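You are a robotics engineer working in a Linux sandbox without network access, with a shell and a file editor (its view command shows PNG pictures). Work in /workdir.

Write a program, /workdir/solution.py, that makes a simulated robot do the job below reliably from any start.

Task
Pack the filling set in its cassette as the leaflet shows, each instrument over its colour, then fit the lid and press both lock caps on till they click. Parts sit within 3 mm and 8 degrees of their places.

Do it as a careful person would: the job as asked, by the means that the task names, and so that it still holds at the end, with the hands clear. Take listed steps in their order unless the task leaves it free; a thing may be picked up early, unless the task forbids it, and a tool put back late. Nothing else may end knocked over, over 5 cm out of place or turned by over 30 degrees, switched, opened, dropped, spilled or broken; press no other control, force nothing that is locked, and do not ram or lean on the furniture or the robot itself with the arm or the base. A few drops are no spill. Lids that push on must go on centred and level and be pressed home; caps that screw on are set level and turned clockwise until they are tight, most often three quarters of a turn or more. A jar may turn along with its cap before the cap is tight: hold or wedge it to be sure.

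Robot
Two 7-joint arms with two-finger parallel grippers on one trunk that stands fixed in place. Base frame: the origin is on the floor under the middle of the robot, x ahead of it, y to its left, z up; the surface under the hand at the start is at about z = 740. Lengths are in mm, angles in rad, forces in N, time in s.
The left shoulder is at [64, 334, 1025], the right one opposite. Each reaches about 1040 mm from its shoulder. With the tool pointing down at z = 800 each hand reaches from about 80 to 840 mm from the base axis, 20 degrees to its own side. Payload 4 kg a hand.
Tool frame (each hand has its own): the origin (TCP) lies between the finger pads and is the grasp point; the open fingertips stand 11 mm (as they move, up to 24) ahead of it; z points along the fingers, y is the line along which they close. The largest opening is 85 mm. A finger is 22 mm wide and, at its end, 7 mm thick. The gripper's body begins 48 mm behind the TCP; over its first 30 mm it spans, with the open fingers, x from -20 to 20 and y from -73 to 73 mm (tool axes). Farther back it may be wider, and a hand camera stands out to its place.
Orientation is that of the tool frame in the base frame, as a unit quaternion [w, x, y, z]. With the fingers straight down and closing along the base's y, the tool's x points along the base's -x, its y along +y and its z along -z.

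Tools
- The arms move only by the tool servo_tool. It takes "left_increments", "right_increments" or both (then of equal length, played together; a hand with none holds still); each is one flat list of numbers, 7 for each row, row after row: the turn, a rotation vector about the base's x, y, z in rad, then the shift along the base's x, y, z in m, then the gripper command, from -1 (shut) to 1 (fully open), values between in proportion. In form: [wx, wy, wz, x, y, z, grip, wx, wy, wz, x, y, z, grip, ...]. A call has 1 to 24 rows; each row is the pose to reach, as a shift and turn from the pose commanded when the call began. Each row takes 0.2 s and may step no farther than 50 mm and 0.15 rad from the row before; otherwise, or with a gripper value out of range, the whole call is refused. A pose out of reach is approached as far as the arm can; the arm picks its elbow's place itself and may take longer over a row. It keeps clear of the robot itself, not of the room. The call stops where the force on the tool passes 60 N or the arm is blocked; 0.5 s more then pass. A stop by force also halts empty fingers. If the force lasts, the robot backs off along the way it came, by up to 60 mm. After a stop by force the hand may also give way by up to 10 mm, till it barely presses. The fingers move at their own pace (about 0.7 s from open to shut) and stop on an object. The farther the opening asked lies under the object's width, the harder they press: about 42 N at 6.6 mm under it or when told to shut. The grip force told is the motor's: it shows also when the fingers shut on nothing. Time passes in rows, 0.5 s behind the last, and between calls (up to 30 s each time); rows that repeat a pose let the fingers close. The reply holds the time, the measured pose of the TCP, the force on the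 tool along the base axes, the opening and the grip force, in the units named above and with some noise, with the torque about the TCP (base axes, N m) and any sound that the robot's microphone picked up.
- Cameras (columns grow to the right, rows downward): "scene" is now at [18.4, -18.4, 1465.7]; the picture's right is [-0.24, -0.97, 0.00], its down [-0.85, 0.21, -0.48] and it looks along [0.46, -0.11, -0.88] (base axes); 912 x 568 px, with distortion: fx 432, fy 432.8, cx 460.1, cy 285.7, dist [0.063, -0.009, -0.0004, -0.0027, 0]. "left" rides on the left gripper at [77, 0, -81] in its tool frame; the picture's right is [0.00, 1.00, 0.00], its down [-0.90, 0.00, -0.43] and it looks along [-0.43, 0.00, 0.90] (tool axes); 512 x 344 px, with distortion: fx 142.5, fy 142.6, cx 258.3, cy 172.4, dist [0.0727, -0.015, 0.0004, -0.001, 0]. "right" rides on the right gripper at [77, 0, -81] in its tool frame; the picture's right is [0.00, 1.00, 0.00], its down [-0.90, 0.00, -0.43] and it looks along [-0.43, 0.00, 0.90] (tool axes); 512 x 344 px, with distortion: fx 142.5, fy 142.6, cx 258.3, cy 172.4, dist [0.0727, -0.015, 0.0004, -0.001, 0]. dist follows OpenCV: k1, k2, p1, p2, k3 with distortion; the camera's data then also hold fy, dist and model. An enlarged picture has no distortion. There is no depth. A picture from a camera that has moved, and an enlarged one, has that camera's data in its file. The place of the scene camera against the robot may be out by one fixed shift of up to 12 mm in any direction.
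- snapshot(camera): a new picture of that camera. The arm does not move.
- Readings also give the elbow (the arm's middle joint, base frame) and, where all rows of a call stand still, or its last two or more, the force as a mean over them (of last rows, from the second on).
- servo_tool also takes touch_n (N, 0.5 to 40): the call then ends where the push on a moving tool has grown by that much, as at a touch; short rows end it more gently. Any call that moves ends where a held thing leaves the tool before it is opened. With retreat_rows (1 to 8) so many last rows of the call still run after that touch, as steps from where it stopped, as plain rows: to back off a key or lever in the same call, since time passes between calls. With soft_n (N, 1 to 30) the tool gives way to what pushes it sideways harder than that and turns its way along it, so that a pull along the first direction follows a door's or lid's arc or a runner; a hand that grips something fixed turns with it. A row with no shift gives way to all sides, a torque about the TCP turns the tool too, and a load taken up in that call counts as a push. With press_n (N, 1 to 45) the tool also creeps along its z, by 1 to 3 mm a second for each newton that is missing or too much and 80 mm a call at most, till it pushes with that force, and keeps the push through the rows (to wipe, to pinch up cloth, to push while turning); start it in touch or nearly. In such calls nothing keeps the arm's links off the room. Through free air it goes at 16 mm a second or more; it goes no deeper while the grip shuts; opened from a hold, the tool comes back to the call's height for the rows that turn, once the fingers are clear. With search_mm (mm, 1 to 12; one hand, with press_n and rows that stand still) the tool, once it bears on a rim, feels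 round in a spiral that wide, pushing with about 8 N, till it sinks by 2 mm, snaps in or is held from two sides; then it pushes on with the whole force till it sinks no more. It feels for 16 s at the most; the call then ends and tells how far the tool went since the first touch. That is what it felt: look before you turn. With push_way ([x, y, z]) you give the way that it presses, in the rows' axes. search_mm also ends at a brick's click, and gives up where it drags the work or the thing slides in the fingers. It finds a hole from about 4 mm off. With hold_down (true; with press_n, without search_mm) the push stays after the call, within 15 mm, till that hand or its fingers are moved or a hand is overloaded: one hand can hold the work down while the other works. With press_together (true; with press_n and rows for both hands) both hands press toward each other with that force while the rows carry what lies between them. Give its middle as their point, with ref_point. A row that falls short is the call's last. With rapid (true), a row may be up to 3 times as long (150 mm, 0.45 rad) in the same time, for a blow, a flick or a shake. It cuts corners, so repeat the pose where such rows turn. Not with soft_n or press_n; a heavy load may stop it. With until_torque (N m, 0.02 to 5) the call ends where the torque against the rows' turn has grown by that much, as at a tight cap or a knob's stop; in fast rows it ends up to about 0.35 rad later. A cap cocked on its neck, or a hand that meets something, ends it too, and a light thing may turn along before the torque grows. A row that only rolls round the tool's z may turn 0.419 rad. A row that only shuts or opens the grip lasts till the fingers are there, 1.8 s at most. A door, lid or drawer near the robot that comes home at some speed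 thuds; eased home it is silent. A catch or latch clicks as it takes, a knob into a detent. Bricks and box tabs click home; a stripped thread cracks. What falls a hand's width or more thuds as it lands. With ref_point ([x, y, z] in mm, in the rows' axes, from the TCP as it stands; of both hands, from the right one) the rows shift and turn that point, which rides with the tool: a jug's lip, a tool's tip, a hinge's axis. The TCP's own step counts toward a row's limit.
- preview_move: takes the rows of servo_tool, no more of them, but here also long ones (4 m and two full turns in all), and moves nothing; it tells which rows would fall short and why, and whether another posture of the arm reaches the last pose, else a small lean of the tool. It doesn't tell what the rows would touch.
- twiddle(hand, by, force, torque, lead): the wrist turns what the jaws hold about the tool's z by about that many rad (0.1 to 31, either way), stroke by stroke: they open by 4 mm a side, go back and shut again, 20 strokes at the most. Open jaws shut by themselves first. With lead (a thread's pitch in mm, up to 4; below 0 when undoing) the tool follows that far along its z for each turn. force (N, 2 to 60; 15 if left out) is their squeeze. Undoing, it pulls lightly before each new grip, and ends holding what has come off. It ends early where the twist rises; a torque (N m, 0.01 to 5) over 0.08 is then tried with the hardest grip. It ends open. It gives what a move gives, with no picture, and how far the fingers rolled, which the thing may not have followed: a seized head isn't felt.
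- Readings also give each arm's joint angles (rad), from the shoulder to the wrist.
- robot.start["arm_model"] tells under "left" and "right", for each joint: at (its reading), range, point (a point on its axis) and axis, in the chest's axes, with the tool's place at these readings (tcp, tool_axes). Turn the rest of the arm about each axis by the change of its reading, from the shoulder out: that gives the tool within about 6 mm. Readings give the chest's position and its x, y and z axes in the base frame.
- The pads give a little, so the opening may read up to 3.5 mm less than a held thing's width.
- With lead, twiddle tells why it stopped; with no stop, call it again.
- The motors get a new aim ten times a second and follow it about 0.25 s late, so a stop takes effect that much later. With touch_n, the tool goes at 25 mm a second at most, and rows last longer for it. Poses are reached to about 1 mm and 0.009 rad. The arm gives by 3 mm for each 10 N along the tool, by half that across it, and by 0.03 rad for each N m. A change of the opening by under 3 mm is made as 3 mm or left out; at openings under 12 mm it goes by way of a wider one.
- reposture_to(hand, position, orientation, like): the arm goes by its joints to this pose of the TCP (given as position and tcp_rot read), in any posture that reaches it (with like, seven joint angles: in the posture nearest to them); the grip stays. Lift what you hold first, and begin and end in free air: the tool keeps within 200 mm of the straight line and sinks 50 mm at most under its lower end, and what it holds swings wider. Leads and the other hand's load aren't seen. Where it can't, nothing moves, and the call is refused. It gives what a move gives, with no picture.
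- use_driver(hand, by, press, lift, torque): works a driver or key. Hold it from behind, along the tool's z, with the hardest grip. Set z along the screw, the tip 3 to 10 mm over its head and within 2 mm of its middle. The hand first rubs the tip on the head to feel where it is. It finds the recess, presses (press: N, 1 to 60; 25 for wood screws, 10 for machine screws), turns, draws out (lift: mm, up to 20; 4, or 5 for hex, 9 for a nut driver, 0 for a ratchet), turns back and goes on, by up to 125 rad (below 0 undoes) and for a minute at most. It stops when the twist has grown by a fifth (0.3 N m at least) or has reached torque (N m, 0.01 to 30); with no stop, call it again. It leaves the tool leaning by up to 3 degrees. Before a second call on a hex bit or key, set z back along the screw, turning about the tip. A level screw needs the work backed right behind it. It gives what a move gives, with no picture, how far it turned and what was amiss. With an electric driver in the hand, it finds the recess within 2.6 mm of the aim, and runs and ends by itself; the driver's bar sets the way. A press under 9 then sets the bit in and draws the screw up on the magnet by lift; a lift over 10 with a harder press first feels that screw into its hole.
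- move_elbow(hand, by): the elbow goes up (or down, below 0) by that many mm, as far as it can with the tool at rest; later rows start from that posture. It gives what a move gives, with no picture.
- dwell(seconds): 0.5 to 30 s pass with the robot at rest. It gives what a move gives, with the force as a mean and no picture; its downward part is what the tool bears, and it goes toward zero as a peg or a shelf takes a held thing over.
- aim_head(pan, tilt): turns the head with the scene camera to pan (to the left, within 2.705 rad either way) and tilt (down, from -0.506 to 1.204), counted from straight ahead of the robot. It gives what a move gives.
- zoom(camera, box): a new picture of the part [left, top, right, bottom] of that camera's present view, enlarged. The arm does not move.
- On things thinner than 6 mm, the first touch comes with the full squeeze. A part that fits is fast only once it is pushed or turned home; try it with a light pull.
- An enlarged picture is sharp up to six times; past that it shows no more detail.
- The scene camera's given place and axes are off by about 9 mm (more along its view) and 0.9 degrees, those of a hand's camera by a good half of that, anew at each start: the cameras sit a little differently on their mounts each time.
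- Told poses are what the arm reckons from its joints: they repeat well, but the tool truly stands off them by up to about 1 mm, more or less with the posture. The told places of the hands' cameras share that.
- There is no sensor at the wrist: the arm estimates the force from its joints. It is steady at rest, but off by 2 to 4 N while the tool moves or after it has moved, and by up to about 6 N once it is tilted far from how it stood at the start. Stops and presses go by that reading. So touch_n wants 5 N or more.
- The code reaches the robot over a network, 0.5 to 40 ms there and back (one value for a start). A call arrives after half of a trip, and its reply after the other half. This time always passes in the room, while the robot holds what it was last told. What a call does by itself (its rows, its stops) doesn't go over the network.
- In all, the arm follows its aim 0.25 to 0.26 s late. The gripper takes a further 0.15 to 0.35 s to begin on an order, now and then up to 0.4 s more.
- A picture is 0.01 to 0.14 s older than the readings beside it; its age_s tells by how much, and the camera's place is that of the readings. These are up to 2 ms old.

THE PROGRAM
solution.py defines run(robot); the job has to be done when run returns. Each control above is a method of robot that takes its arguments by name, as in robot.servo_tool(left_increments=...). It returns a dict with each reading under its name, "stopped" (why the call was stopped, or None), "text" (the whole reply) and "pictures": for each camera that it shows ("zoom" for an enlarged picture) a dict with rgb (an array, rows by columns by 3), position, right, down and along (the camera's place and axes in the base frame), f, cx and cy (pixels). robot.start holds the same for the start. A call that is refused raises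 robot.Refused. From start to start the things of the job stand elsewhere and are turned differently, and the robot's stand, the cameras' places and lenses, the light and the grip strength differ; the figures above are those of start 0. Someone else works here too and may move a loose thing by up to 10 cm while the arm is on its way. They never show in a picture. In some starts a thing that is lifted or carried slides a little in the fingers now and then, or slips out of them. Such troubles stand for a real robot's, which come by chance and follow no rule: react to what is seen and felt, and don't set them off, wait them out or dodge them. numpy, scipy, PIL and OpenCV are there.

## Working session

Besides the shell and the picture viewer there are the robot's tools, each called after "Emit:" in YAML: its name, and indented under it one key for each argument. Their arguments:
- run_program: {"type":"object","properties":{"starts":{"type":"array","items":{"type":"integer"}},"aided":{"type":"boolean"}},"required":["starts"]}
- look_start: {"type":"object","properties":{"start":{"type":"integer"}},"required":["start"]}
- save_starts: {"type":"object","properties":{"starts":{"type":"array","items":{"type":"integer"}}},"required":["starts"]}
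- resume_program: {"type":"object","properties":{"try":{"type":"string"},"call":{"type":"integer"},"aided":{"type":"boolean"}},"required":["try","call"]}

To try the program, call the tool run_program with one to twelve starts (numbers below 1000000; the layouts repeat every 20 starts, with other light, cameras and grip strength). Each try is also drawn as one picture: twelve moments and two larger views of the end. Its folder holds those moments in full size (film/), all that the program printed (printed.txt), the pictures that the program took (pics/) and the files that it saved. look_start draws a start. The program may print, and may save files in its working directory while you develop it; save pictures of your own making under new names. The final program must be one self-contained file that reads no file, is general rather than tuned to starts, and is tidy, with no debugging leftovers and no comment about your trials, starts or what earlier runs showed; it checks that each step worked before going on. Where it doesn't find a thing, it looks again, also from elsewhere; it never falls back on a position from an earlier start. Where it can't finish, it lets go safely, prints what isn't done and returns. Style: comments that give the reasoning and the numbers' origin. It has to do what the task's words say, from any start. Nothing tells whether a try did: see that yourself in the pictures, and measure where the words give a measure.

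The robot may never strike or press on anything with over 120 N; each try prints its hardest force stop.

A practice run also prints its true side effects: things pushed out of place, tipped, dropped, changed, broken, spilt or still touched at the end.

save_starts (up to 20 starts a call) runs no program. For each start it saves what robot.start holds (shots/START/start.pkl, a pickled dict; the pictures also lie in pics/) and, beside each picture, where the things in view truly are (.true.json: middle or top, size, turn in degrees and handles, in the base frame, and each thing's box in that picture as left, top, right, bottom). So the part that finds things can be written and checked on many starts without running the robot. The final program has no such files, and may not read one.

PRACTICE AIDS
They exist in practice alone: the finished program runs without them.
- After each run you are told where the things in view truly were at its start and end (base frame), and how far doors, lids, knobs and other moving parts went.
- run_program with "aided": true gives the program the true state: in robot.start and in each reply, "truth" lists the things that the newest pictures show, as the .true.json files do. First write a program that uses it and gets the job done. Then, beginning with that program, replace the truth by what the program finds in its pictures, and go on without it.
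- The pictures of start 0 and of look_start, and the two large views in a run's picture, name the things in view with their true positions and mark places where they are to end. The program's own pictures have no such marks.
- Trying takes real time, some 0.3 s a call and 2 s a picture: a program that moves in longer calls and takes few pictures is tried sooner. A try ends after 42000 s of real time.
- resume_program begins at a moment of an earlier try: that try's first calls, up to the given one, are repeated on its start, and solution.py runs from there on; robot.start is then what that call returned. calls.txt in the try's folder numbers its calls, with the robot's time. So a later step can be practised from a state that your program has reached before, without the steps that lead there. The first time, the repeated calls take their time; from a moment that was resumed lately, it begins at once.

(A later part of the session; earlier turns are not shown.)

```bash
cd /workdir && ls && wc -l src/*.py && cat build.sh && cat src/1_geometry.py src/2_parts.py
```

```text
build.sh
dev
pics
runs
shots
solution.py
src
start0
t1.py
t2.py
t3.py
t4.py
t5.py
t6.py
t_true.py
  221 src/1_geometry.py
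  177 src/2_parts.py
  352 src/3_vision.py
  208 src/4_arm.py
   87 src/5_plan.py
  327 src/6_job.py
 1372 total
#!/bin/bash
# ./build.sh [final]   env: DROP="rack instr" STATE=runs/../state_N.pkl SEED=n EXTRA=dev/x.py
cd /workdir; cat src/[0-9]_*.py > solution.py
if [ "$1" != final ]; then
  python - >> solution.py <<P
import zlib,base64
s="$STATE"
print("\n_DROP=%r; _SEED=%s; _STATE=%r"%("$DROP".split(),"${SEED:-0}",base64.b64encode(zlib.compress(open(s,'rb').read())).decode() if s else ''))
P
  cat dev/harness.py $EXTRA >> solution.py
fi
python -m py_compile solution.py && rm -rf __pycache__
"""Pack the filling set in its cassette, fit the lid and press on both lock caps.

Every part has a small model made of convex solids. The hand cameras find a part by the edges of its
model, and the same solids tell the planner where the fingers have room.

Lengths are in mm and angles in degrees. Poses are 4 x 4 matrices in the cassette's frame: its origin is
on the board under the cassette's middle, x points away from the robot and z up. Each arm keeps its own
measure of that frame, so that the errors of its joints cancel between what it sees and what it does.
"""
import itertools
from collections import defaultdict, namedtuple
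from dataclasses import dataclass
from functools import cached_property, lru_cache

import cv2
import numpy as np
from scipy.spatial import ConvexHull, KDTree
from scipy.spatial.transform import Rotation

X, Y, Z = np.eye(3)
SAME = np.eye(4)


# ---------------------------------------------------------------- poses

def shift(*offset):
    pose = np.eye(4)
    pose[:3, 3] = np.ravel(offset)
    return pose


def turn(axis, degrees):
    pose = np.eye(4)
    pose[:3, :3] = cv2.Rodrigues(np.radians(degrees) * np.asarray(axis, float))[0]
    return pose


def inverse(pose):
    return np.linalg.inv(pose)


def apply(pose, points):
    return np.asarray(points, float) @ pose[:3, :3].T + pose[:3, 3]


def nudged(pose, change):
    """The pose after a shift (first three numbers) and a turn about its origin (last three)."""
    moved = turn(change[3:], 1) @ pose
    moved[:3, 3] = pose[:3, 3] + change[:3]
    return moved


def rotation_between(first, second):
    """The rotation vector, in degrees, that takes the first pose's axes to the second's."""
    return Rotation.from_matrix(second[:3, :3] @ first[:3, :3].T).as_rotvec(degrees=True)


def distance(first, second):
    return np.linalg.norm(first[:3, 3] - second[:3, 3])


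def angle(first, second):
    """The angle between two directions."""
    return np.degrees(np.arctan2(np.linalg.norm(np.cross(first, second)), np.dot(first, second)))


def wrapped(degrees):
    return (degrees + 180) % 360 - 180


def yaw(pose):
    """The turn about the vertical of a pose whose y axis is about level."""
    return np.degrees(np.arctan2(-pose[0, 1], pose[1, 1]))


DOWN = turn(Y, 180)  # the tool pointing down, its camera on the robot's side


def heading(tool):
    """How far the tool is turned about the vertical from DOWN, whatever its lean."""
    _, _, z, w = Rotation.from_matrix((tool @ DOWN.T)[:3, :3]).as_quat()
    return np.degrees(2 * np.arctan2(z, w))


# ---------------------------------------------------------------- shapes

def rectangle(x, y, length, width):
    return np.array([[-1, -1], [1, -1], [1, 1], [-1, 1]]) * [length / 2, width / 2] + [x, y]


def circle(radius, x=0.0, y=0.0):
    around = np.radians(np.arange(0, 360, 15))
    return radius * np.c_[np.cos(around), np.sin(around)] + [x, y]


def level(outline, *heights):
    """A flat outline at each of these heights: one gives a marking, two the corners of a prism."""
    return np.vstack([np.c_[outline, np.full(len(outline), z)] for z in heights])


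def box(xs, ys, zs):
    return np.array(list(itertools.product(xs, ys, zs)), float)


MARKING, SLOT = -1, -2  # the owners of edges that belong to no solid


class Shape:
    """Convex solids and flat outlines on top of them, with points spread along all their edges.

    Slots are outlines, going counter-clockwise, that are darker inside. That tells their two sides apart.
    """

    def __init__(self, solids, markings=(), slots=(), pitch=3.0):
        self.corners = np.vstack(solids)
        self.middle = (solids[0].min(axis=0) + solids[0].max(axis=0)) / 2
        self.radius = np.linalg.norm(self.corners - self.middle, axis=1).max()
        self.planes, edges = [], []
        for index, corners in enumerate(solids):
            hull = ConvexHull(corners)
            self.planes.append(np.unique(hull.equations.round(6), axis=0))
            normals = hull.equations[:, :3]
            for face, neighbours in enumerate(hull.neighbors):
                for opposite, other in enumerate(neighbours):
                    if other > face and normals[face] @ normals[other] < 0.9999:
                        ends = corners[np.delete(hull.simplices[face], opposite)]
                        edges.append((*ends, normals[face], normals[other], index))
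        for kind, outlines in ((MARKING, markings), (SLOT, slots)):
            for outline in outlines:
                edges += [(a, b, Z, Z, kind) for a, b in zip(outline, np.roll(outline, 1, axis=0))]

        start, end, face_a, face_b, owner = map(np.array, zip(*edges))
        length = np.linalg.norm(end - start, axis=1)
        count = np.ceil(length / pitch).astype(int)
        edge = np.repeat(np.arange(len(edges)), count)
        share = np.concatenate([(np.arange(n) + 0.5) / n for n in count])
        self.points = start[edge] + share[:, None] * (end - start)[edge]
        self.tangents = ((end - start) / length[:, None])[edge]
        self.lengths = (length / count)[edge]
        self.faces = face_a[edge], face_b[edge]
        self.owner = owner[edge]
        self.core = self.middle + 0.6 * (self.points[self.owner == 0] - self.middle)  # well inside the body
        # The facets of a round side (15 degrees apart) show as an edge only on the silhouette.
        self.crease = ((np.sum(face_a * face_b, axis=1) < 0.9) | (owner < 0))[edge]

    def gap(self, points):
        """About how far the nearest of these points is from the solids; below 0 is inside."""
        return min((points @ p[:, :3].T + p[:, 3]).max(axis=1).min(initial=np.inf) for p in self.planes)

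    def hides(self, points, eye, grow=0.0, owner=None):
        """Which points the solids, grown by that much, hide from the eye."""
        hidden = np.zeros(len(points), bool)
        for index, planes in enumerate(self.planes):
            at_point = points @ planes[:, :3].T + planes[:, 3] - grow
            at_eye = planes[:, :3] @ eye + planes[:, 3] - grow
            crossing = at_point / (at_point - at_eye + 1e-9)
            enter = np.where(at_point > 0, np.where(at_eye < 0, crossing, 2), 0).max(axis=1)
            leave = np.where((at_point <= 0) & (at_eye > 0), crossing, 1).min(axis=1)
            hidden |= (enter < leave) & (True if owner is None else owner != index)
        return hidden

    def seen_from(self, eye):
        """The indices of the edge points that show from this place in the shape's own frame."""
        front_a, front_b = (np.sum(face * (eye - self.points), axis=1) > 0 for face in self.faces)
        index = np.flatnonzero((front_a != front_b) | (front_a & self.crease))
        lifted = self.points[index] + 0.2 * Z * (self.owner[index, None] < 0)
        return index[~self.hides(lifted, eye, 0.05, self.owner[index])]


def clearance(shape, pose, things):
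    """The gap between a shape and the nearest of these things, up to 5 mm."""
    least = 5.0
    own = apply(pose, np.vstack([shape.corners, shape.points]))
    low, high = own.min(axis=0) - least, own.max(axis=0) + least
    for thing, place in things:
        corners = apply(place, thing.corners)
        lower, upper = corners.min(axis=0) - 5, corners.max(axis=0) + 5
        if np.all((lower < high) & (upper > low)):
            points = apply(place, thing.points)
            points = points[np.all((points > low) & (points < high), axis=1)]
            inside = own[np.all((own > lower) & (own < upper), axis=1)]
            least = min(least, shape.gap(apply(inverse(pose), points)), thing.gap(apply(inverse(place), inside)))
    return least


# ---------------------------------------------------------------- the gripper
# Sizes beyond those of the data sheet were measured in the hand cameras' pictures.

CAMERA = shift(77, 0, -81)  # in the tool frame
WRIST = np.array([0, 0, -309.5])  # the point where the three wrist axes meet, in the tool frame


def fingertip(opening):
    """How far the fingertips stand ahead of the TCP: each finger swings on a link 57.5 long."""
    return np.sqrt(57.5 ** 2 - (opening / 2 - 5.6) ** 2) - 33


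def pads(opening):
    """The two finger pads: 22 wide, 6.5 thick and 37.5 long, with corners of radius 3.5 at the tip."""
    tip, inner = fingertip(opening), opening / 2
    profile = ((11, 37.5), (11, 3.5), (10.5, 1.75), (9.25, 0.5), (7.5, 0))
    pad = np.vstack([box((-x, x), (inner, inner + 6.5), [tip - back]) for x, back in profile])
    return [pad, pad * [1, -1, 1]]


@lru_cache(maxsize=None)
def gripper(opening, with_camera=True):
    tip, inner = fingertip(opening), opening / 2
    link = np.vstack([box((-6.4, 6.4), (inner + 6, inner + 11.9), [tip - 4.6]),
                      box((-6.4, 6.4), (inner + 6, inner + 13.8), [tip - 9.6]),
                      box((-6.4, 6.4), (inner + 6, inner + 15), [tip - 37])])
    knuckle = np.vstack([box((-11, 11), (inner + 2, inner + 15), [tip - 37]),
                         box((-19, 19), (inner, inner + 25), [tip - 52]),
                         box((-20, 20), (inner / 3, min(inner + 55, 73)), [-62])])
    body = level(circle(46), -72, -200)
    camera = box((40, 94), (-48, 48), (-78, -120))
    mirror = [1, -1, 1]
    solids = [*pads(opening), link, link * mirror, knuckle, knuckle * mirror, body]
    return Shape(solids + [camera] * with_camera, pitch=50)


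# ---------------------------------------------------------------- the set
# Sizes were measured in the hand cameras' pictures, and the seats read from the leaflet. A part's own
# frame has its origin under its middle, and x along its length.

FLOOR, RIM, PIN_Y, TABLE = 2.5, 30.0, 111.0, -10.0
COLOURS = ("red", "orange", "yellow", "green", "blue", "purple")
FIELD_X = -75 + 24 * np.arange(6)


def cassette_shape():
    solids = [box((-93, 93), (-98, 98), (0, FLOOR))]
    for side in (1, -1):
        solids += [box((side * 92.5, side * 95), (-100, 100), (0, RIM)),
                   box((-95, 95), (side * 97.5, side * 100), (0, RIM)),
                   box((-12, 12), (side * 99, side * 122), (RIM - 2.5, RIM)),
                   np.vstack([level(circle(4, 0, side * PIN_Y), RIM, 39),
                              level(circle(2.2, 0, side * PIN_Y), 42)])]
    fields = [level(rectangle(x, 0, 16, 56), FLOOR) for x in FIELD_X]
    slots = [level(rectangle(x, side * y, 21.7, 3.7), FLOOR)
             for x in (-70, -35, 0, 35) for y in (60, 72, 84) for side in (1, -1)]
    return Shape(solids, fields, slots, pitch=7)


def rack_shape():
    solids = [box((-72.9, 72.9), (-6, 6), (0, 8))]
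    for x in (-48, -24, 0, 24, 48):
        solids.append(np.vstack([level(rectangle(x, 0, 13.8, 12), 7, 16), level(rectangle(x, 0, 9.8, 12), 19)]))
    for side in (1, -1):
        solids.append(np.vstack([box((side * 65.1, side * 73), (-6, 6), (0, 16)),
                                 box((side * 67.1, side * 73), (-6, 6), [19])]))
    return Shape(solids)


def instrument_shape(colour):
    """The handle's middle is the origin; the only tip of a single-ended instrument is at +x."""
    solids = [np.vstack([level(circle(4.8), -51, 51), level(circle(3), -57, 57)]), level(circle(1), 56, 65)]
    if colour in ("green", "blue", "purple"):
        solids.append(level(circle(1), -56, -65))
    solids = [corners[:, [2, 0, 1]] for corners in solids]
    if colour == "red":
        solids.append(level(circle(9.5, 74), -1, 1))
    return Shape(solids)


def holder_shape():
    sides, top = rectangle(0, 0, 40, 15.5), rectangle(0, 0, 38, 14.5)
    ends, top_ends = rectangle(0, 0, 37.5, 18), rectangle(0, 0, 36.5, 16)
    block = np.vstack([level(np.vstack([sides, ends]), 0, 13), level(np.vstack([top, top_ends]), 14)])
    burs = [np.vstack([level(circle(0.8, x), 13), level(circle(1.3, x), 22), [[x, 0, 25]]]) for x in range(-14, 15, 7)]
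    return Shape([block, *burs], pitch=2)


def lid_shape():
    solids = [box((-100, 100), (-95, 95), (0, 3)), box((-27, 27), (-6, 6), (2, 21)),
              box((99, 122), (-12, 12), (0, 3)), box((-99, -122), (-12, 12), (0, 3))]
    slots = [level(rectangle(x, side * y, 3.8, 22), 3) for x in range(-84, 85, 12) for y in (14, 42, 70)
             for side in (1, -1) if y > 14 or abs(x) >= 48]
    return Shape(solids, slots=slots, pitch=11)


def pot_shape():
    foot = np.vstack([level(circle(9 + 2 * np.sin(t)), 2 - 2 * np.cos(t)) for t in np.linspace(0, np.pi, 9)])
    return Shape([level(circle(11), 4.2, 24), foot], slots=[level(circle(8.5), 24)])


CASSETTE, RACK, HOLDER, LID, POT = cassette_shape(), rack_shape(), holder_shape(), lid_shape(), pot_shape()
CARD = Shape([box((-18, 18), (-0.9, 0.9), (0, 24))], pitch=2)
CAP = Shape([np.vstack([level(circle(9), 0, 14), level(circle(8), 15)])])

# What stays on the board when the card and the instruments are gone, in their frames.
CARD_STAND = Shape([box((-23, 23), (-5, 5), (0, 8))])
CRADLE = Shape([box((x - 4, x + 4), (-9, 9), (-13, 1)) for x in (-40, 40)])

# The low rims round the seats, taken as solid blocks.
RIMS = Shape([level(outline, FLOOR, 7) for outline in (
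    rectangle(-15, -42, 150, 16), rectangle(-15, 42, 150, 16), rectangle(77, 56, 22, 44),
    rectangle(77, -6, 8, 44), circle(13, 77, -64))])

BOARD = np.array([[-218, -340], [102, 340]])  # two opposite corners
BENCH = np.array([[-272, -430], [120, 430]])  # the table, from its front edge to the leaflet
FURNITURE = Shape([box(*BOARD.T, (TABLE, 0)), box((BENCH[0, 0], 400), (-600, 600), (TABLE - 30, TABLE)),
                   np.vstack([box((118, 400), (-600, 600), [TABLE]), box((250, 400), (-600, 600), [255])])],
                  pitch=10)

Hold = namedtuple("Hold", "tool width penalty")  # the tool's pose in the part's frame


def holds(width, pinch, depths, leans=range(-30, 31, 10), rolls=(0,), about=0, penalty=0.0):
    """Ways to pinch a part at that point, the fingertips reaching past it by a depth (the best first).

    The pads stay flat on the part when the tool leans about the line along which they close.
    """
    return [Hold(shift(pinch) @ turn(Z, about) @ turn(X, roll) @ turn(Y, lean) @ turn(Z, flip) @ DOWN
                 @ shift(0, 0, depth - fingertip(width)), width, penalty + depths.index(depth))
            for depth, lean, roll, flip in itertools.product(depths, leans, rolls, (0, 180))]


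def tipped(axis, degrees, height, middle):
    """A part tipped over that far, one way and the other, with its middle at that height."""
    return [shift(0, 0, height) @ turn(axis, way * degrees) @ shift(0, 0, -middle) for way in (1, -1)]


@dataclass(eq=False)
class Part:
    name: str
    shape: Shape
    colour: str
    seat: np.ndarray
    holds: list
    rests: tuple = (SAME,)  # the ways in which it can lie on a flat surface
    props: tuple = ()  # the ways in which it may lie propped on something
    spins: tuple = (0, 180)  # the turns about its own z that make no difference to the packing
    axis: np.ndarray = None  # about which it is round
    stand: Shape = None  # what holds it at the start
    leeway: float = 2.2  # how high it may be felt over its seat; caught on a rim it stands 3.3 or more
    pose: np.ndarray = None
    home: np.ndarray = None  # its pose in its stand
    packed: bool = False

    def middle(self, pose):
        return apply(pose, self.shape.middle)

    def levelled(self, pose):
        """The same pose of a round part, rolled about its axis till its y is level."""
        if self.axis is None:
            return pose
        up = Z @ pose[:3, :3]
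        if self.axis is X:
            return pose @ turn(X, -np.degrees(np.arctan2(up[1], up[2])))
        return pose @ turn(Z, 180 + np.degrees(np.arctan2(up[1], up[0])) if up[2] < 0.999 else -yaw(pose))

    def unspun(self, pose, like):
        """The same pose of a round part, rolled about its axis till it is nearest to the other one."""
        if self.axis is None:
            return pose
        return pose @ turn(self.axis, rotation_between(pose, like) @ pose[:3, :3] @ self.axis)

    def apart(self, first, second):
        """How far two poses of the part differ, in mm and in degrees."""
        if self.axis is None:
            turned = min(np.linalg.norm(rotation_between(first @ turn(Z, spin), second)) for spin in self.spins)
        else:
            turned = angle(first[:3, :3] @ self.axis, second[:3, :3] @ self.axis)
        return np.linalg.norm(self.middle(first) - self.middle(second)), turned


def filling_set():
    """The parts in the leaflet's order. The instruments and the card keep the way round that they have."""
    along_y, any_spin, steep, rolls = turn(Z, -90), range(0, 360, 30), range(-90, 91, 15), (-23, -11, 0, 11, 23)

    # A rack on its side is stood up by three of its teeth, with a corner of each pad in a notch.
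    ways = (holds(12, 14 * Z, [6]) + holds(19, 9.5 * Z, [4], [0], (-90, 90))
            + holds(61.8, 1.4 * Z, [-10.5], (-45, 45), about=90))
    racks = [Part("notched rack", RACK, "grey", shift(-15, y, FLOOR), ways, [SAME, *tipped(X, 90, 6, 0)])
             for y in (-42, 42)]

    # An instrument that has fallen may be free only near one end.
    ways = holds(9, 0 * X, [5], (-15, 0, 15), rolls) + holds(9, 0 * X, [3], (-15, 0, 15), rolls, penalty=3)
    ways += [hold for x in (-40, -20, 20, 40) for hold in holds(9, x * X, [3], [0], rolls, penalty=5)]
    instruments = [Part(colour + " instrument", instrument_shape(colour), colour, shift(x, 0, 15.5) @ along_y, ways,
                        [shift(0, 0, 4.7)], [shift(0, 0, 13)], [0], X, CRADLE, leeway=4)
                   for colour, x in zip(COLOURS, FIELD_X)]

    card = Part("card", CARD, "grey", shift(77, -6, FLOOR) @ along_y, holds(1.8, 21 * Z, [2.5]),
                spins=[0], stand=CARD_STAND)
    pot = Part("pot", POT, "grey", shift(77, -64, FLOOR), holds(22, 14 * Z, [5, 3], range(0, 181, 15)),
               [SAME, *tipped(Y, 90, 11, 14)], tipped(Y, 32, 17.7, 14), any_spin, Z)  # propped on the board's edge
    holder = Part("bur holder", HOLDER, "pink", shift(77, 56, FLOOR) @ along_y,
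                  holds(40, 11 * Z, [4, 1.5], steep, about=90) + holds(18, 11 * Z, [4, 1.5]),
                  [SAME, *tipped(X, 90, 9, 7)])
    lid = Part("lid", LID, "grey", shift(0, 0, RIM) @ along_y, holds(12, 13 * Z, [7]))
    caps = [Part("lock cap", CAP, "grey", shift(0, y, 35), holds(18, 9 * Z, [5, 3], range(0, 181, 15)),
                 [SAME, *tipped(Y, 90, 9, 7.5)], spins=any_spin, axis=Z, leeway=5)  # it first rests on the pin's bead
            for y in (-PIN_Y, PIN_Y)]
    return [*racks, *instruments, card, pot, holder], lid, caps
```

```bash
cd /workdir && cat src/3_vision.py
```

```text
# ---------------------------------------------------------------- seeing

# Colours as measured once the camera's cast is taken out: hues in degrees, and the board's red, green and blue.
HUES = {"red": 2, "orange": 26, "yellow": 47, "green": 132, "blue": 216, "purple": 267, "pink": 330}
TEAL = np.array([0.68, 1, 1])
FAINT = 0.02  # the slope of an edge that counts by half: a step of about 5 % in brightness
ON_A_SURFACE = np.diag([10, 10, 0, 0, 0, 10.0])[[0, 1, 5]]  # each row: a likely change of a pose
ANYHOW = np.diag([10, 10, 5, 8, 8, 10.0])
BETWEEN_PADS = np.diag([0.1, 1, 0.1, 0.3, 0.1, 0.1])  # in the tool's axes: the fingers may meet off the middle
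PLACE_PITCH = 2.5
# Agreements: no wrong thing reaches the first, the right one reaches the second even in poor light, and a
# fit under the third is not worth a closer look.
GOOD, FAIR, POOR = 0.55, 0.42, 0.3

Edges = namedtuple("Edges", "points pixels normals weights merits share")
Fit = namedtuple("Fit", "agreement pose")  # the agreement with the pictures runs from 0 to 1


def best_of(fits):
    return max(fits, key=lambda fit: fit.agreement, default=Fit(0.0, None))


def sample(image, pixels):
    """The image at these pixels (rows by columns by 2), interpolated."""
    return cv2.remap(image, pixels.astype(np.float32), None, cv2.INTER_LINEAR, borderMode=cv2.BORDER_REPLICATE)


def slopes(image):
    return [cv2.Scharr(image, cv2.CV_32F, dx, 1 - dx, scale=1 / 32) for dx in (1, 0)]


def edge_strength(products, nx, ny, faint):
    """From 0 to 1, how much the colour changes along the normal (nx, ny) and not along the edge."""
    xx, xy, yy = products
    squared = np.clip(nx * nx * xx + 2 * nx * ny * xy + ny * ny * yy, 0, xx + yy)
    across, along = np.sqrt(squared), np.sqrt(xx + yy - squared)
    contrast = np.maximum(across - 1.5 * along, 0)
    return contrast / (contrast + faint), across


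def slope_products(gx, gy):
    return [np.einsum("...c,...c", a, b) for a, b in ((gx, gx), (gx, gy), (gy, gy))]


class View:
    """An enlarged, and so undistorted, picture of a hand camera."""

    def __init__(self, picture, frame, tool, opening, mount, cast):
        self.focal, self.centre = picture["f"], np.array([picture["cx"], picture["cy"]])
        self.rgb, self.size = picture["rgb"], np.array(picture["rgb"].shape[1::-1])
        self.tool, self.opening = tool, opening
        told = shift(picture["position"])
        told[:3, :3] = Rotation.from_matrix(np.c_[picture["right"], picture["down"], picture["along"]]).as_matrix()
        self.in_tool = inverse(frame @ tool) @ told
        self.remount(mount)
        # On a logarithmic scale an edge is as strong in the arm's shadow as in full light. Colour counts
        # more than brightness, or the green and blue handles would fade into the teal board.
        tone = np.log(self.rgb.astype(np.float32) + 20)
        self.tone = tone + 1.5 * (tone - tone.mean(axis=2, keepdims=True))
        self.gx, self.gy = slopes(cv2.GaussianBlur(self.tone, (0, 0), 0.8))
        self.hsv = cv2.cvtColor(cv2.blur((self.rgb / cast).astype(np.float32), (3, 3)), cv2.COLOR_RGB2HSV)

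    def remount(self, mount):
        """Correct the camera's told place by a shift and turn in the tool frame."""
        self.camera = self.tool @ nudged(self.in_tool, mount)
        self.eye = self.camera[:3, 3]

    def project(self, points):
        local = (points - self.eye) @ self.camera[:3, :3]
        return self.focal * local[..., :2] / np.maximum(local[..., 2:], 1) + self.centre

    def scale(self, point):
        """Pixels to the mm at that point."""
        return self.focal / max((point - self.eye) @ self.camera[:3, 2], 1)

    @cached_property
    def clear(self):
        """A mask that is 1 where the fingers leave the view free, and 0 at the picture's rim."""
        u, v = np.meshgrid(*(np.linspace(0, n - 1, n // 4) for n in self.size))
        rays = np.c_[(np.c_[u.ravel(), v.ravel()] - self.centre) / self.focal, np.ones(u.size)]
        return cv2.resize(self.shows(apply(self.camera, 400 * rays)).reshape(u.shape).astype(np.uint8), self.size)

    def unexplained(self, things):
        """The clear mask, less the edges of things that are known."""
        mask = self.clear.copy()
        for shape, pose in things:
            index = shape.seen_from(apply(inverse(pose), self.eye))
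            index = index[self.shows(apply(pose, shape.points[index]))]
            half = shape.tangents[index] * shape.lengths[index, None] / 2
            ends = self.project(apply(pose, shape.points[index, None] + np.stack([half, -half], axis=1)))
            cv2.polylines(mask, list(ends.round().astype(np.int32)), False, 0, 3)
        return mask

    def shows(self, points, others=()):
        """Which points are in the picture and hidden by neither the fingers nor the other things."""
        pixels = self.project(points)
        shown = np.all((pixels > 3) & (pixels < self.size - 4), axis=1)
        for shape, pose in [(gripper(round(self.opening), False), self.tool), *others]:
            back = inverse(pose)
            shown[shown] = ~shape.hides(apply(back, points[shown]), apply(back, self.eye), 0.5)
        return shown

    def pick(self, image, points):
        """The image's values at these points, all of which are in the picture."""
        column, row = self.project(points).round().astype(int).T
        return image[row, column]

    def coloured(self, points, colour):
        """Which of these points have that colour. The board's saturation is 0.32, and pink pales in bright light."""
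        hue, saturation, _ = self.pick(self.hsv, points).T
        if colour == "grey":
            return saturation < 0.22
        spread, least = (30, 0.08) if colour == "pink" else (12, 0.3)
        return (np.abs(wrapped(hue - HUES[colour])) < spread) & (saturation > least)

    def edges(self, shape, pose, reach, others=()):
        """Pair each visible edge point of the shape with an edge of the picture at most reach pixels off."""
        index = shape.seen_from(apply(inverse(pose), self.eye))
        whole = shape.lengths[index].sum()
        index = index[self.shows(apply(pose, shape.points[index]), others)]
        if not len(index):
            return None
        points = shape.points[index]
        pixels = self.project(apply(pose, points))
        run = self.project(apply(pose, points + shape.tangents[index])) - pixels
        normals = run[:, ::-1] * [-1, 1] / (np.linalg.norm(run, axis=1, keepdims=True) + 1e-9)
        steps = np.arange(-np.ceil(reach) - 0.5, np.ceil(reach) + 0.6, 0.5)
        line = pixels[:, None] + steps[:, None] * normals[:, None]
        gx, gy, (nx, ny) = sample(self.gx, line), sample(self.gy, line), normals.T[..., None]
        strength, slope = edge_strength(slope_products(gx, gy), nx, ny, FAINT)
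        strength *= (shape.owner[index, None] != SLOT) | (gx.sum(axis=2) * nx + gy.sum(axis=2) * ny < 0)
        before, here, after = slope[:, :-2], slope[:, 1:-1], slope[:, 2:]
        peaks = (here >= before) & (here > after)
        merit = peaks * strength[:, 1:-1] * np.exp(-(steps[1:-1] / reach) ** 2)
        best = np.arange(len(index)), merit.argmax(axis=1)
        vertex = 0.25 * (before - after)[best] / np.minimum((before - 2 * here + after)[best], -1e-9)
        offsets = steps[1:-1][best[1]] + np.clip(vertex, -0.5, 0.5)
        weights = shape.lengths[index] * np.linalg.norm(run, axis=1) / self.scale(pose[:3, 3]) + 1e-9
        return Edges(points, pixels + offsets[:, None] * normals, normals, weights, merit[best],
                     shape.lengths[index].sum() / whole)

    def agreement(self, shape, pose, others):
        """How well the picture bears out the shape's edges, given that models and arms are good to 0.8 mm."""
        edges = self.edges(shape, pose, max(0.8 * self.scale(pose[:3, 3]), 1.5), others)
        # A sliver of a shape proves little, so less than a third of its edges counts in proportion.
        return np.average(edges.merits, weights=edges.weights) * min(1, 3 * edges.share) if edges else 0.0

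    def misfit(self, edges, pose):
        """The weighted distances in pixels between a shape's edges and their partners."""
        apart = np.sum((self.project(apply(pose, edges.points)) - edges.pixels) * edges.normals, axis=1)
        return apart * np.sqrt(edges.weights * edges.merits)


def improved(residuals, values):
    """One Gauss-Newton step, on values that are scaled to be about 1."""
    now = residuals(values)
    slope = np.array([residuals(values + step) - now for step in 1e-3 * np.eye(len(values))]).T / 1e-3
    return values - np.linalg.lstsq(slope, now, rcond=None)[0]


def refine(shape, start, views, others=(), freedom=ON_A_SURFACE, slack=1.5):
    """Fit a pose that is about slack mm off; the agreement is that of the worst view."""
    others = [(thing, place) for thing, place in others if distance(place, start) < thing.radius + shape.radius + 30]
    values, pose = np.zeros(len(freedom)), start
    for _ in range(25):
        reaches = [max(slack * view.scale(pose[:3, 3]), 1.5) for view in views]
        pairs = [(view, view.edges(shape, pose, reach, others)) for view, reach in zip(views, reaches)]
        if any(edges is None for _, edges in pairs):
            return Fit(0.0, start)

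        def residuals(trial):
            moved = nudged(start, trial @ freedom)
            return np.concatenate([trial] + [view.misfit(edges, moved) for view, edges in pairs])

        values, last = improved(residuals, values), pose
        pose = nudged(start, values @ freedom)
        if np.abs(apply(pose - last, shape.corners)).max() < slack / 8 + 0.02:
            if max(reaches) == 1.5:
                break
            slack /= 2
    return Fit(min(view.agreement(shape, pose, others) for view in views), pose)


def grid(xs, ys, pitch=PLACE_PITCH):
    """Places (x, y) within these limits."""
    return np.stack(np.meshgrid(np.arange(*xs, pitch), np.arange(*ys, pitch)), axis=-1).reshape(-1, 2)


def search(views, masks, shape, rest, places, turned, count, spread):
    """The likeliest poses of a shape near these places, scored; rest gives its height, tilt and rough heading.

    The pictures are redrawn as a map of the level of each edge. There perspective is gone, and one
    outline can be slid over all the places at once, as long as they are seen from about the same side.
    """
    middle = np.r_[places.mean(axis=0), rest[2, 3]]
    ray = np.mean([view.eye for view in views], axis=0) - middle
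    radius = np.linalg.norm(apply(rest, shape.corners)[:, :2], axis=1).max()
    scale = min(view.scale(middle) for view in views)
    cell = max(1.2 / scale, radius / 70, 0.4)
    border = int(radius / cell) + 2
    low = places.min(axis=0) - spread
    inner = ((places.max(axis=0) + spread - low) / cell).astype(int) + 1
    xs, ys = (low[k] + cell * np.arange(-border, inner[k] + border) for k in (0, 1))
    ground = np.stack(np.meshgrid(xs, ys, [0.0], indexing="ij"), axis=-1)[:, :, 0]
    tones = [cv2.GaussianBlur(view.tone, (0, 0), 0.6 * cell * scale) for view in views]

    @lru_cache(maxsize=None)
    def maps(height):
        """The strength of edges at this height, for each of eight directions."""
        across = np.radians(np.arange(90, 270, 22.5, np.float32))[:, None, None]
        strengths = []
        for view, tone, mask in zip(views, tones, masks):
            pixels = view.project(ground + height * Z)
            products = slope_products(*slopes(sample(tone, pixels))[::-1])
            strengths.append(edge_strength(products, np.cos(across), np.sin(across), 1.5 * FAINT)[0])
            strengths[-1][:, sample(mask, pixels) == 0] = 0.25  # neither for nor against
        return np.mean(strengths, axis=0)

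    best, best_turn = np.zeros(inner, np.float32), np.zeros(inner)
    step = np.degrees(2 * cell / radius)
    for about in step * np.arange(-(turned // step), turned // step + 1):
        pose = turn(Z, about) @ rest
        index = shape.seen_from(apply(inverse(pose), ray + rest[2, 3] * Z))
        points, tangents = apply(pose, shape.points[index]), shape.tangents[index] @ pose[:3, :3].T
        runs = (tangents - tangents[:, 2:] * ray / ray[2])[:, :2]  # how the edges run on the maps
        weights = shape.lengths[index] * np.linalg.norm(runs, axis=1)
        directions = np.round(np.degrees(np.arctan2(runs[:, 1], runs[:, 0])) / 22.5).astype(int) % 8
        cells, heights = np.round(points[:, :2] / cell).astype(int) + border, np.round(points[:, 2] / 1.5) * 1.5
        score = np.zeros(inner, np.float32)
        for (i, j), height, k, weight in zip(cells, heights, directions, weights / weights.sum()):
            cv2.scaleAdd(maps(height)[k, i:i + inner[0], j:j + inner[1]], weight, score, score)
        best_turn[score > best] = about
        best = np.maximum(best, score)

    allowed = np.zeros(inner, np.uint8)
    allowed[tuple(((places - low) / cell).astype(int).T)] = 1
    best *= cv2.dilate(allowed, np.ones((int(2 * spread / cell) | 1,) * 2, np.uint8))
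    guesses = []
    while len(guesses) < count and best.max() > 0:
        i, j = np.unravel_index(best.argmax(), best.shape)
        guesses.append(Fit(best[i, j], shift(*(low + cell * np.array([i, j])), 0) @ turn(Z, best_turn[i, j]) @ rest))
        cv2.circle(best, (int(j), int(i)), int(min(radius / 4, 7) / cell), 0, -1)
    return guesses


def search_near(view, mask, shape, pose, span, turned):
    rest = shift(*-pose[:2, 3], 0) @ pose
    return [guess.pose for guess in search([view], [mask], shape, rest, pose[None, :2, 3], turned, 2, span)]


def follow(shape, pose, view, others, span):
    """The best fit at the same height, within span mm and a few degrees of a pose.

    A rack that is out by one tooth fits nearly as well, so a far fit has to be clearly the better one.
    """
    guesses = search_near(view, view.unexplained(others), shape, pose, span, 4)
    fits = [refine(shape, guess, [view], others) for guess in [pose, *guesses]]
    return max(fits, key=lambda fit: fit.agreement - 0.1 * (distance(fit.pose, pose) > 10))


def best_first(fits):
    return sorted(fits, key=lambda fit: -fit.agreement)


def ranked(part, fits):
    """The best fit at each place, the best of them first."""
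    kept = []
    for fit in best_first(fits):
        if all(part.apart(fit.pose, better.pose)[0] > 12 for better in kept):
            kept.append(fit)
    return kept


def spot(part, views, others, surfaces):
    """Fits of a part anywhere in a pair of views, the best first; surfaces are pairs of a height and its places."""
    def judged(fit, handicap=0.0):
        """The fit, marked down where the part's body would be of the wrong colour."""
        core = apply(fit.pose, part.shape.core)
        right = np.concatenate([view.coloured(core[view.shows(core, others)], part.colour) for view in views])
        return Fit(fit.agreement * min(1, 2 * right.sum() / max(len(right), 1)) - handicap, fit.pose)

    shape, masks, guesses = part.shape, [view.unexplained(others) for view in views], []
    before = turn(Z, yaw(part.seat if part.pose is None else part.pose))
    for (height, places), rest in itertools.product(surfaces, [*part.rests, *part.props]):
        rest = shift(0, 0, height) @ before @ rest
        turned = 0 if part.axis is Z and rest[2, 2] > 0.999 else 90
        middles = level(places, part.middle(rest)[2])
        for view in views:
            middles = middles[view.shows(middles)]
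        middles = middles[np.any([view.coloured(middles, part.colour) for view in views], axis=0)]
        places = middles[views[0].shows(middles, others), :2]
        tiles = (places - places.min(axis=0, initial=np.inf)) // (80 + 3 * shape.radius)
        for tile in np.unique(tiles, axis=0):
            guesses += search(views, masks, shape, rest, places[np.all(tiles == tile, axis=1)], turned, 4,
                              max(PLACE_PITCH, shape.radius / 6))
    fits = [judged(refine(shape, guess.pose, views, others, slack=2)) for guess in best_first(guesses)[:24]]
    if best_of(fits).agreement < GOOD:
        # A part may also lie askew, but then it touches something. More freedom always fits a little better.
        askew = [refine(shape, fit.pose, views, others, ANYHOW, 3) for fit in ranked(part, fits)[:3]]
        fits += [judged(fit, 0.1) for fit in askew if abs(clearance(shape, fit.pose, others)) < 2]
    return ranked(part, fits)


def as_held(part, hold, view):
    """The hold, corrected by how the part shows between the fingers."""
    expected, axes = view.tool @ inverse(hold.tool), np.kron(np.eye(2), view.tool[:3, :3].T)
    fit = refine(part.shape, expected, [view], (), BETWEEN_PADS @ axes)
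    return hold._replace(tool=inverse(part.unspun(fit.pose, expected)) @ view.tool)


def find_cassette(view, near, span, turned):
    """The cassette in the view of a camera that isn't calibrated yet, and may misjudge heights by 16 mm."""
    guesses = [guess for rise in (-16, -8, 0, 8, 16)
               for guess in search_near(view, view.clear, CASSETTE, shift(0, 0, rise) @ near, span, turned)]
    fit = best_of(refine(CASSETTE, guess, [view], (), ANYHOW, 4) for guess in guesses)
    return fit.pose if fit.agreement > 0.62 else None  # a fit that is out by one row of slots stays below


def colour_cast(views):
    """The cast of a camera and the light, from the strip of bare board on the cassette's right."""
    strip = level(grid((-140, 100), (-170, -105)), 0)
    return np.median(np.vstack([view.pick(view.rgb, strip[view.shows(strip)]) for view in views]), axis=0) / TEAL


def calibrate(views):
    """The error of a hand camera's told mount, and the cassette's pose, from views of the cassette.

    Views from several sides fix everything but the camera's height on the tool, which looks the same as
    the cassette's height. So the frame's height has to be right already.
    """
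    pairs = [(view, find_cassette(view, SAME, 25, 4)) for view in views]
    pairs = [(view, view.edges(CASSETTE, seen, 1.5)) for view, seen in pairs if seen is not None]
    if len(pairs) < 3:
        return None

    def unpacked(values):
        for view in views:
            view.remount(values[:6])
        return nudged(SAME, values[6:] @ ON_A_SURFACE)

    def residuals(values):
        pose = unpacked(values)
        return np.concatenate([values / 10] + [view.misfit(edges, pose) for view, edges in pairs])

    values = np.zeros(9)
    for _ in range(4):
        values = improved(residuals, improved(residuals, values))
        pose = unpacked(values)
        pairs = [(view, view.edges(CASSETTE, pose, 2)) for view, _ in pairs]
    return values[:6], pose
```

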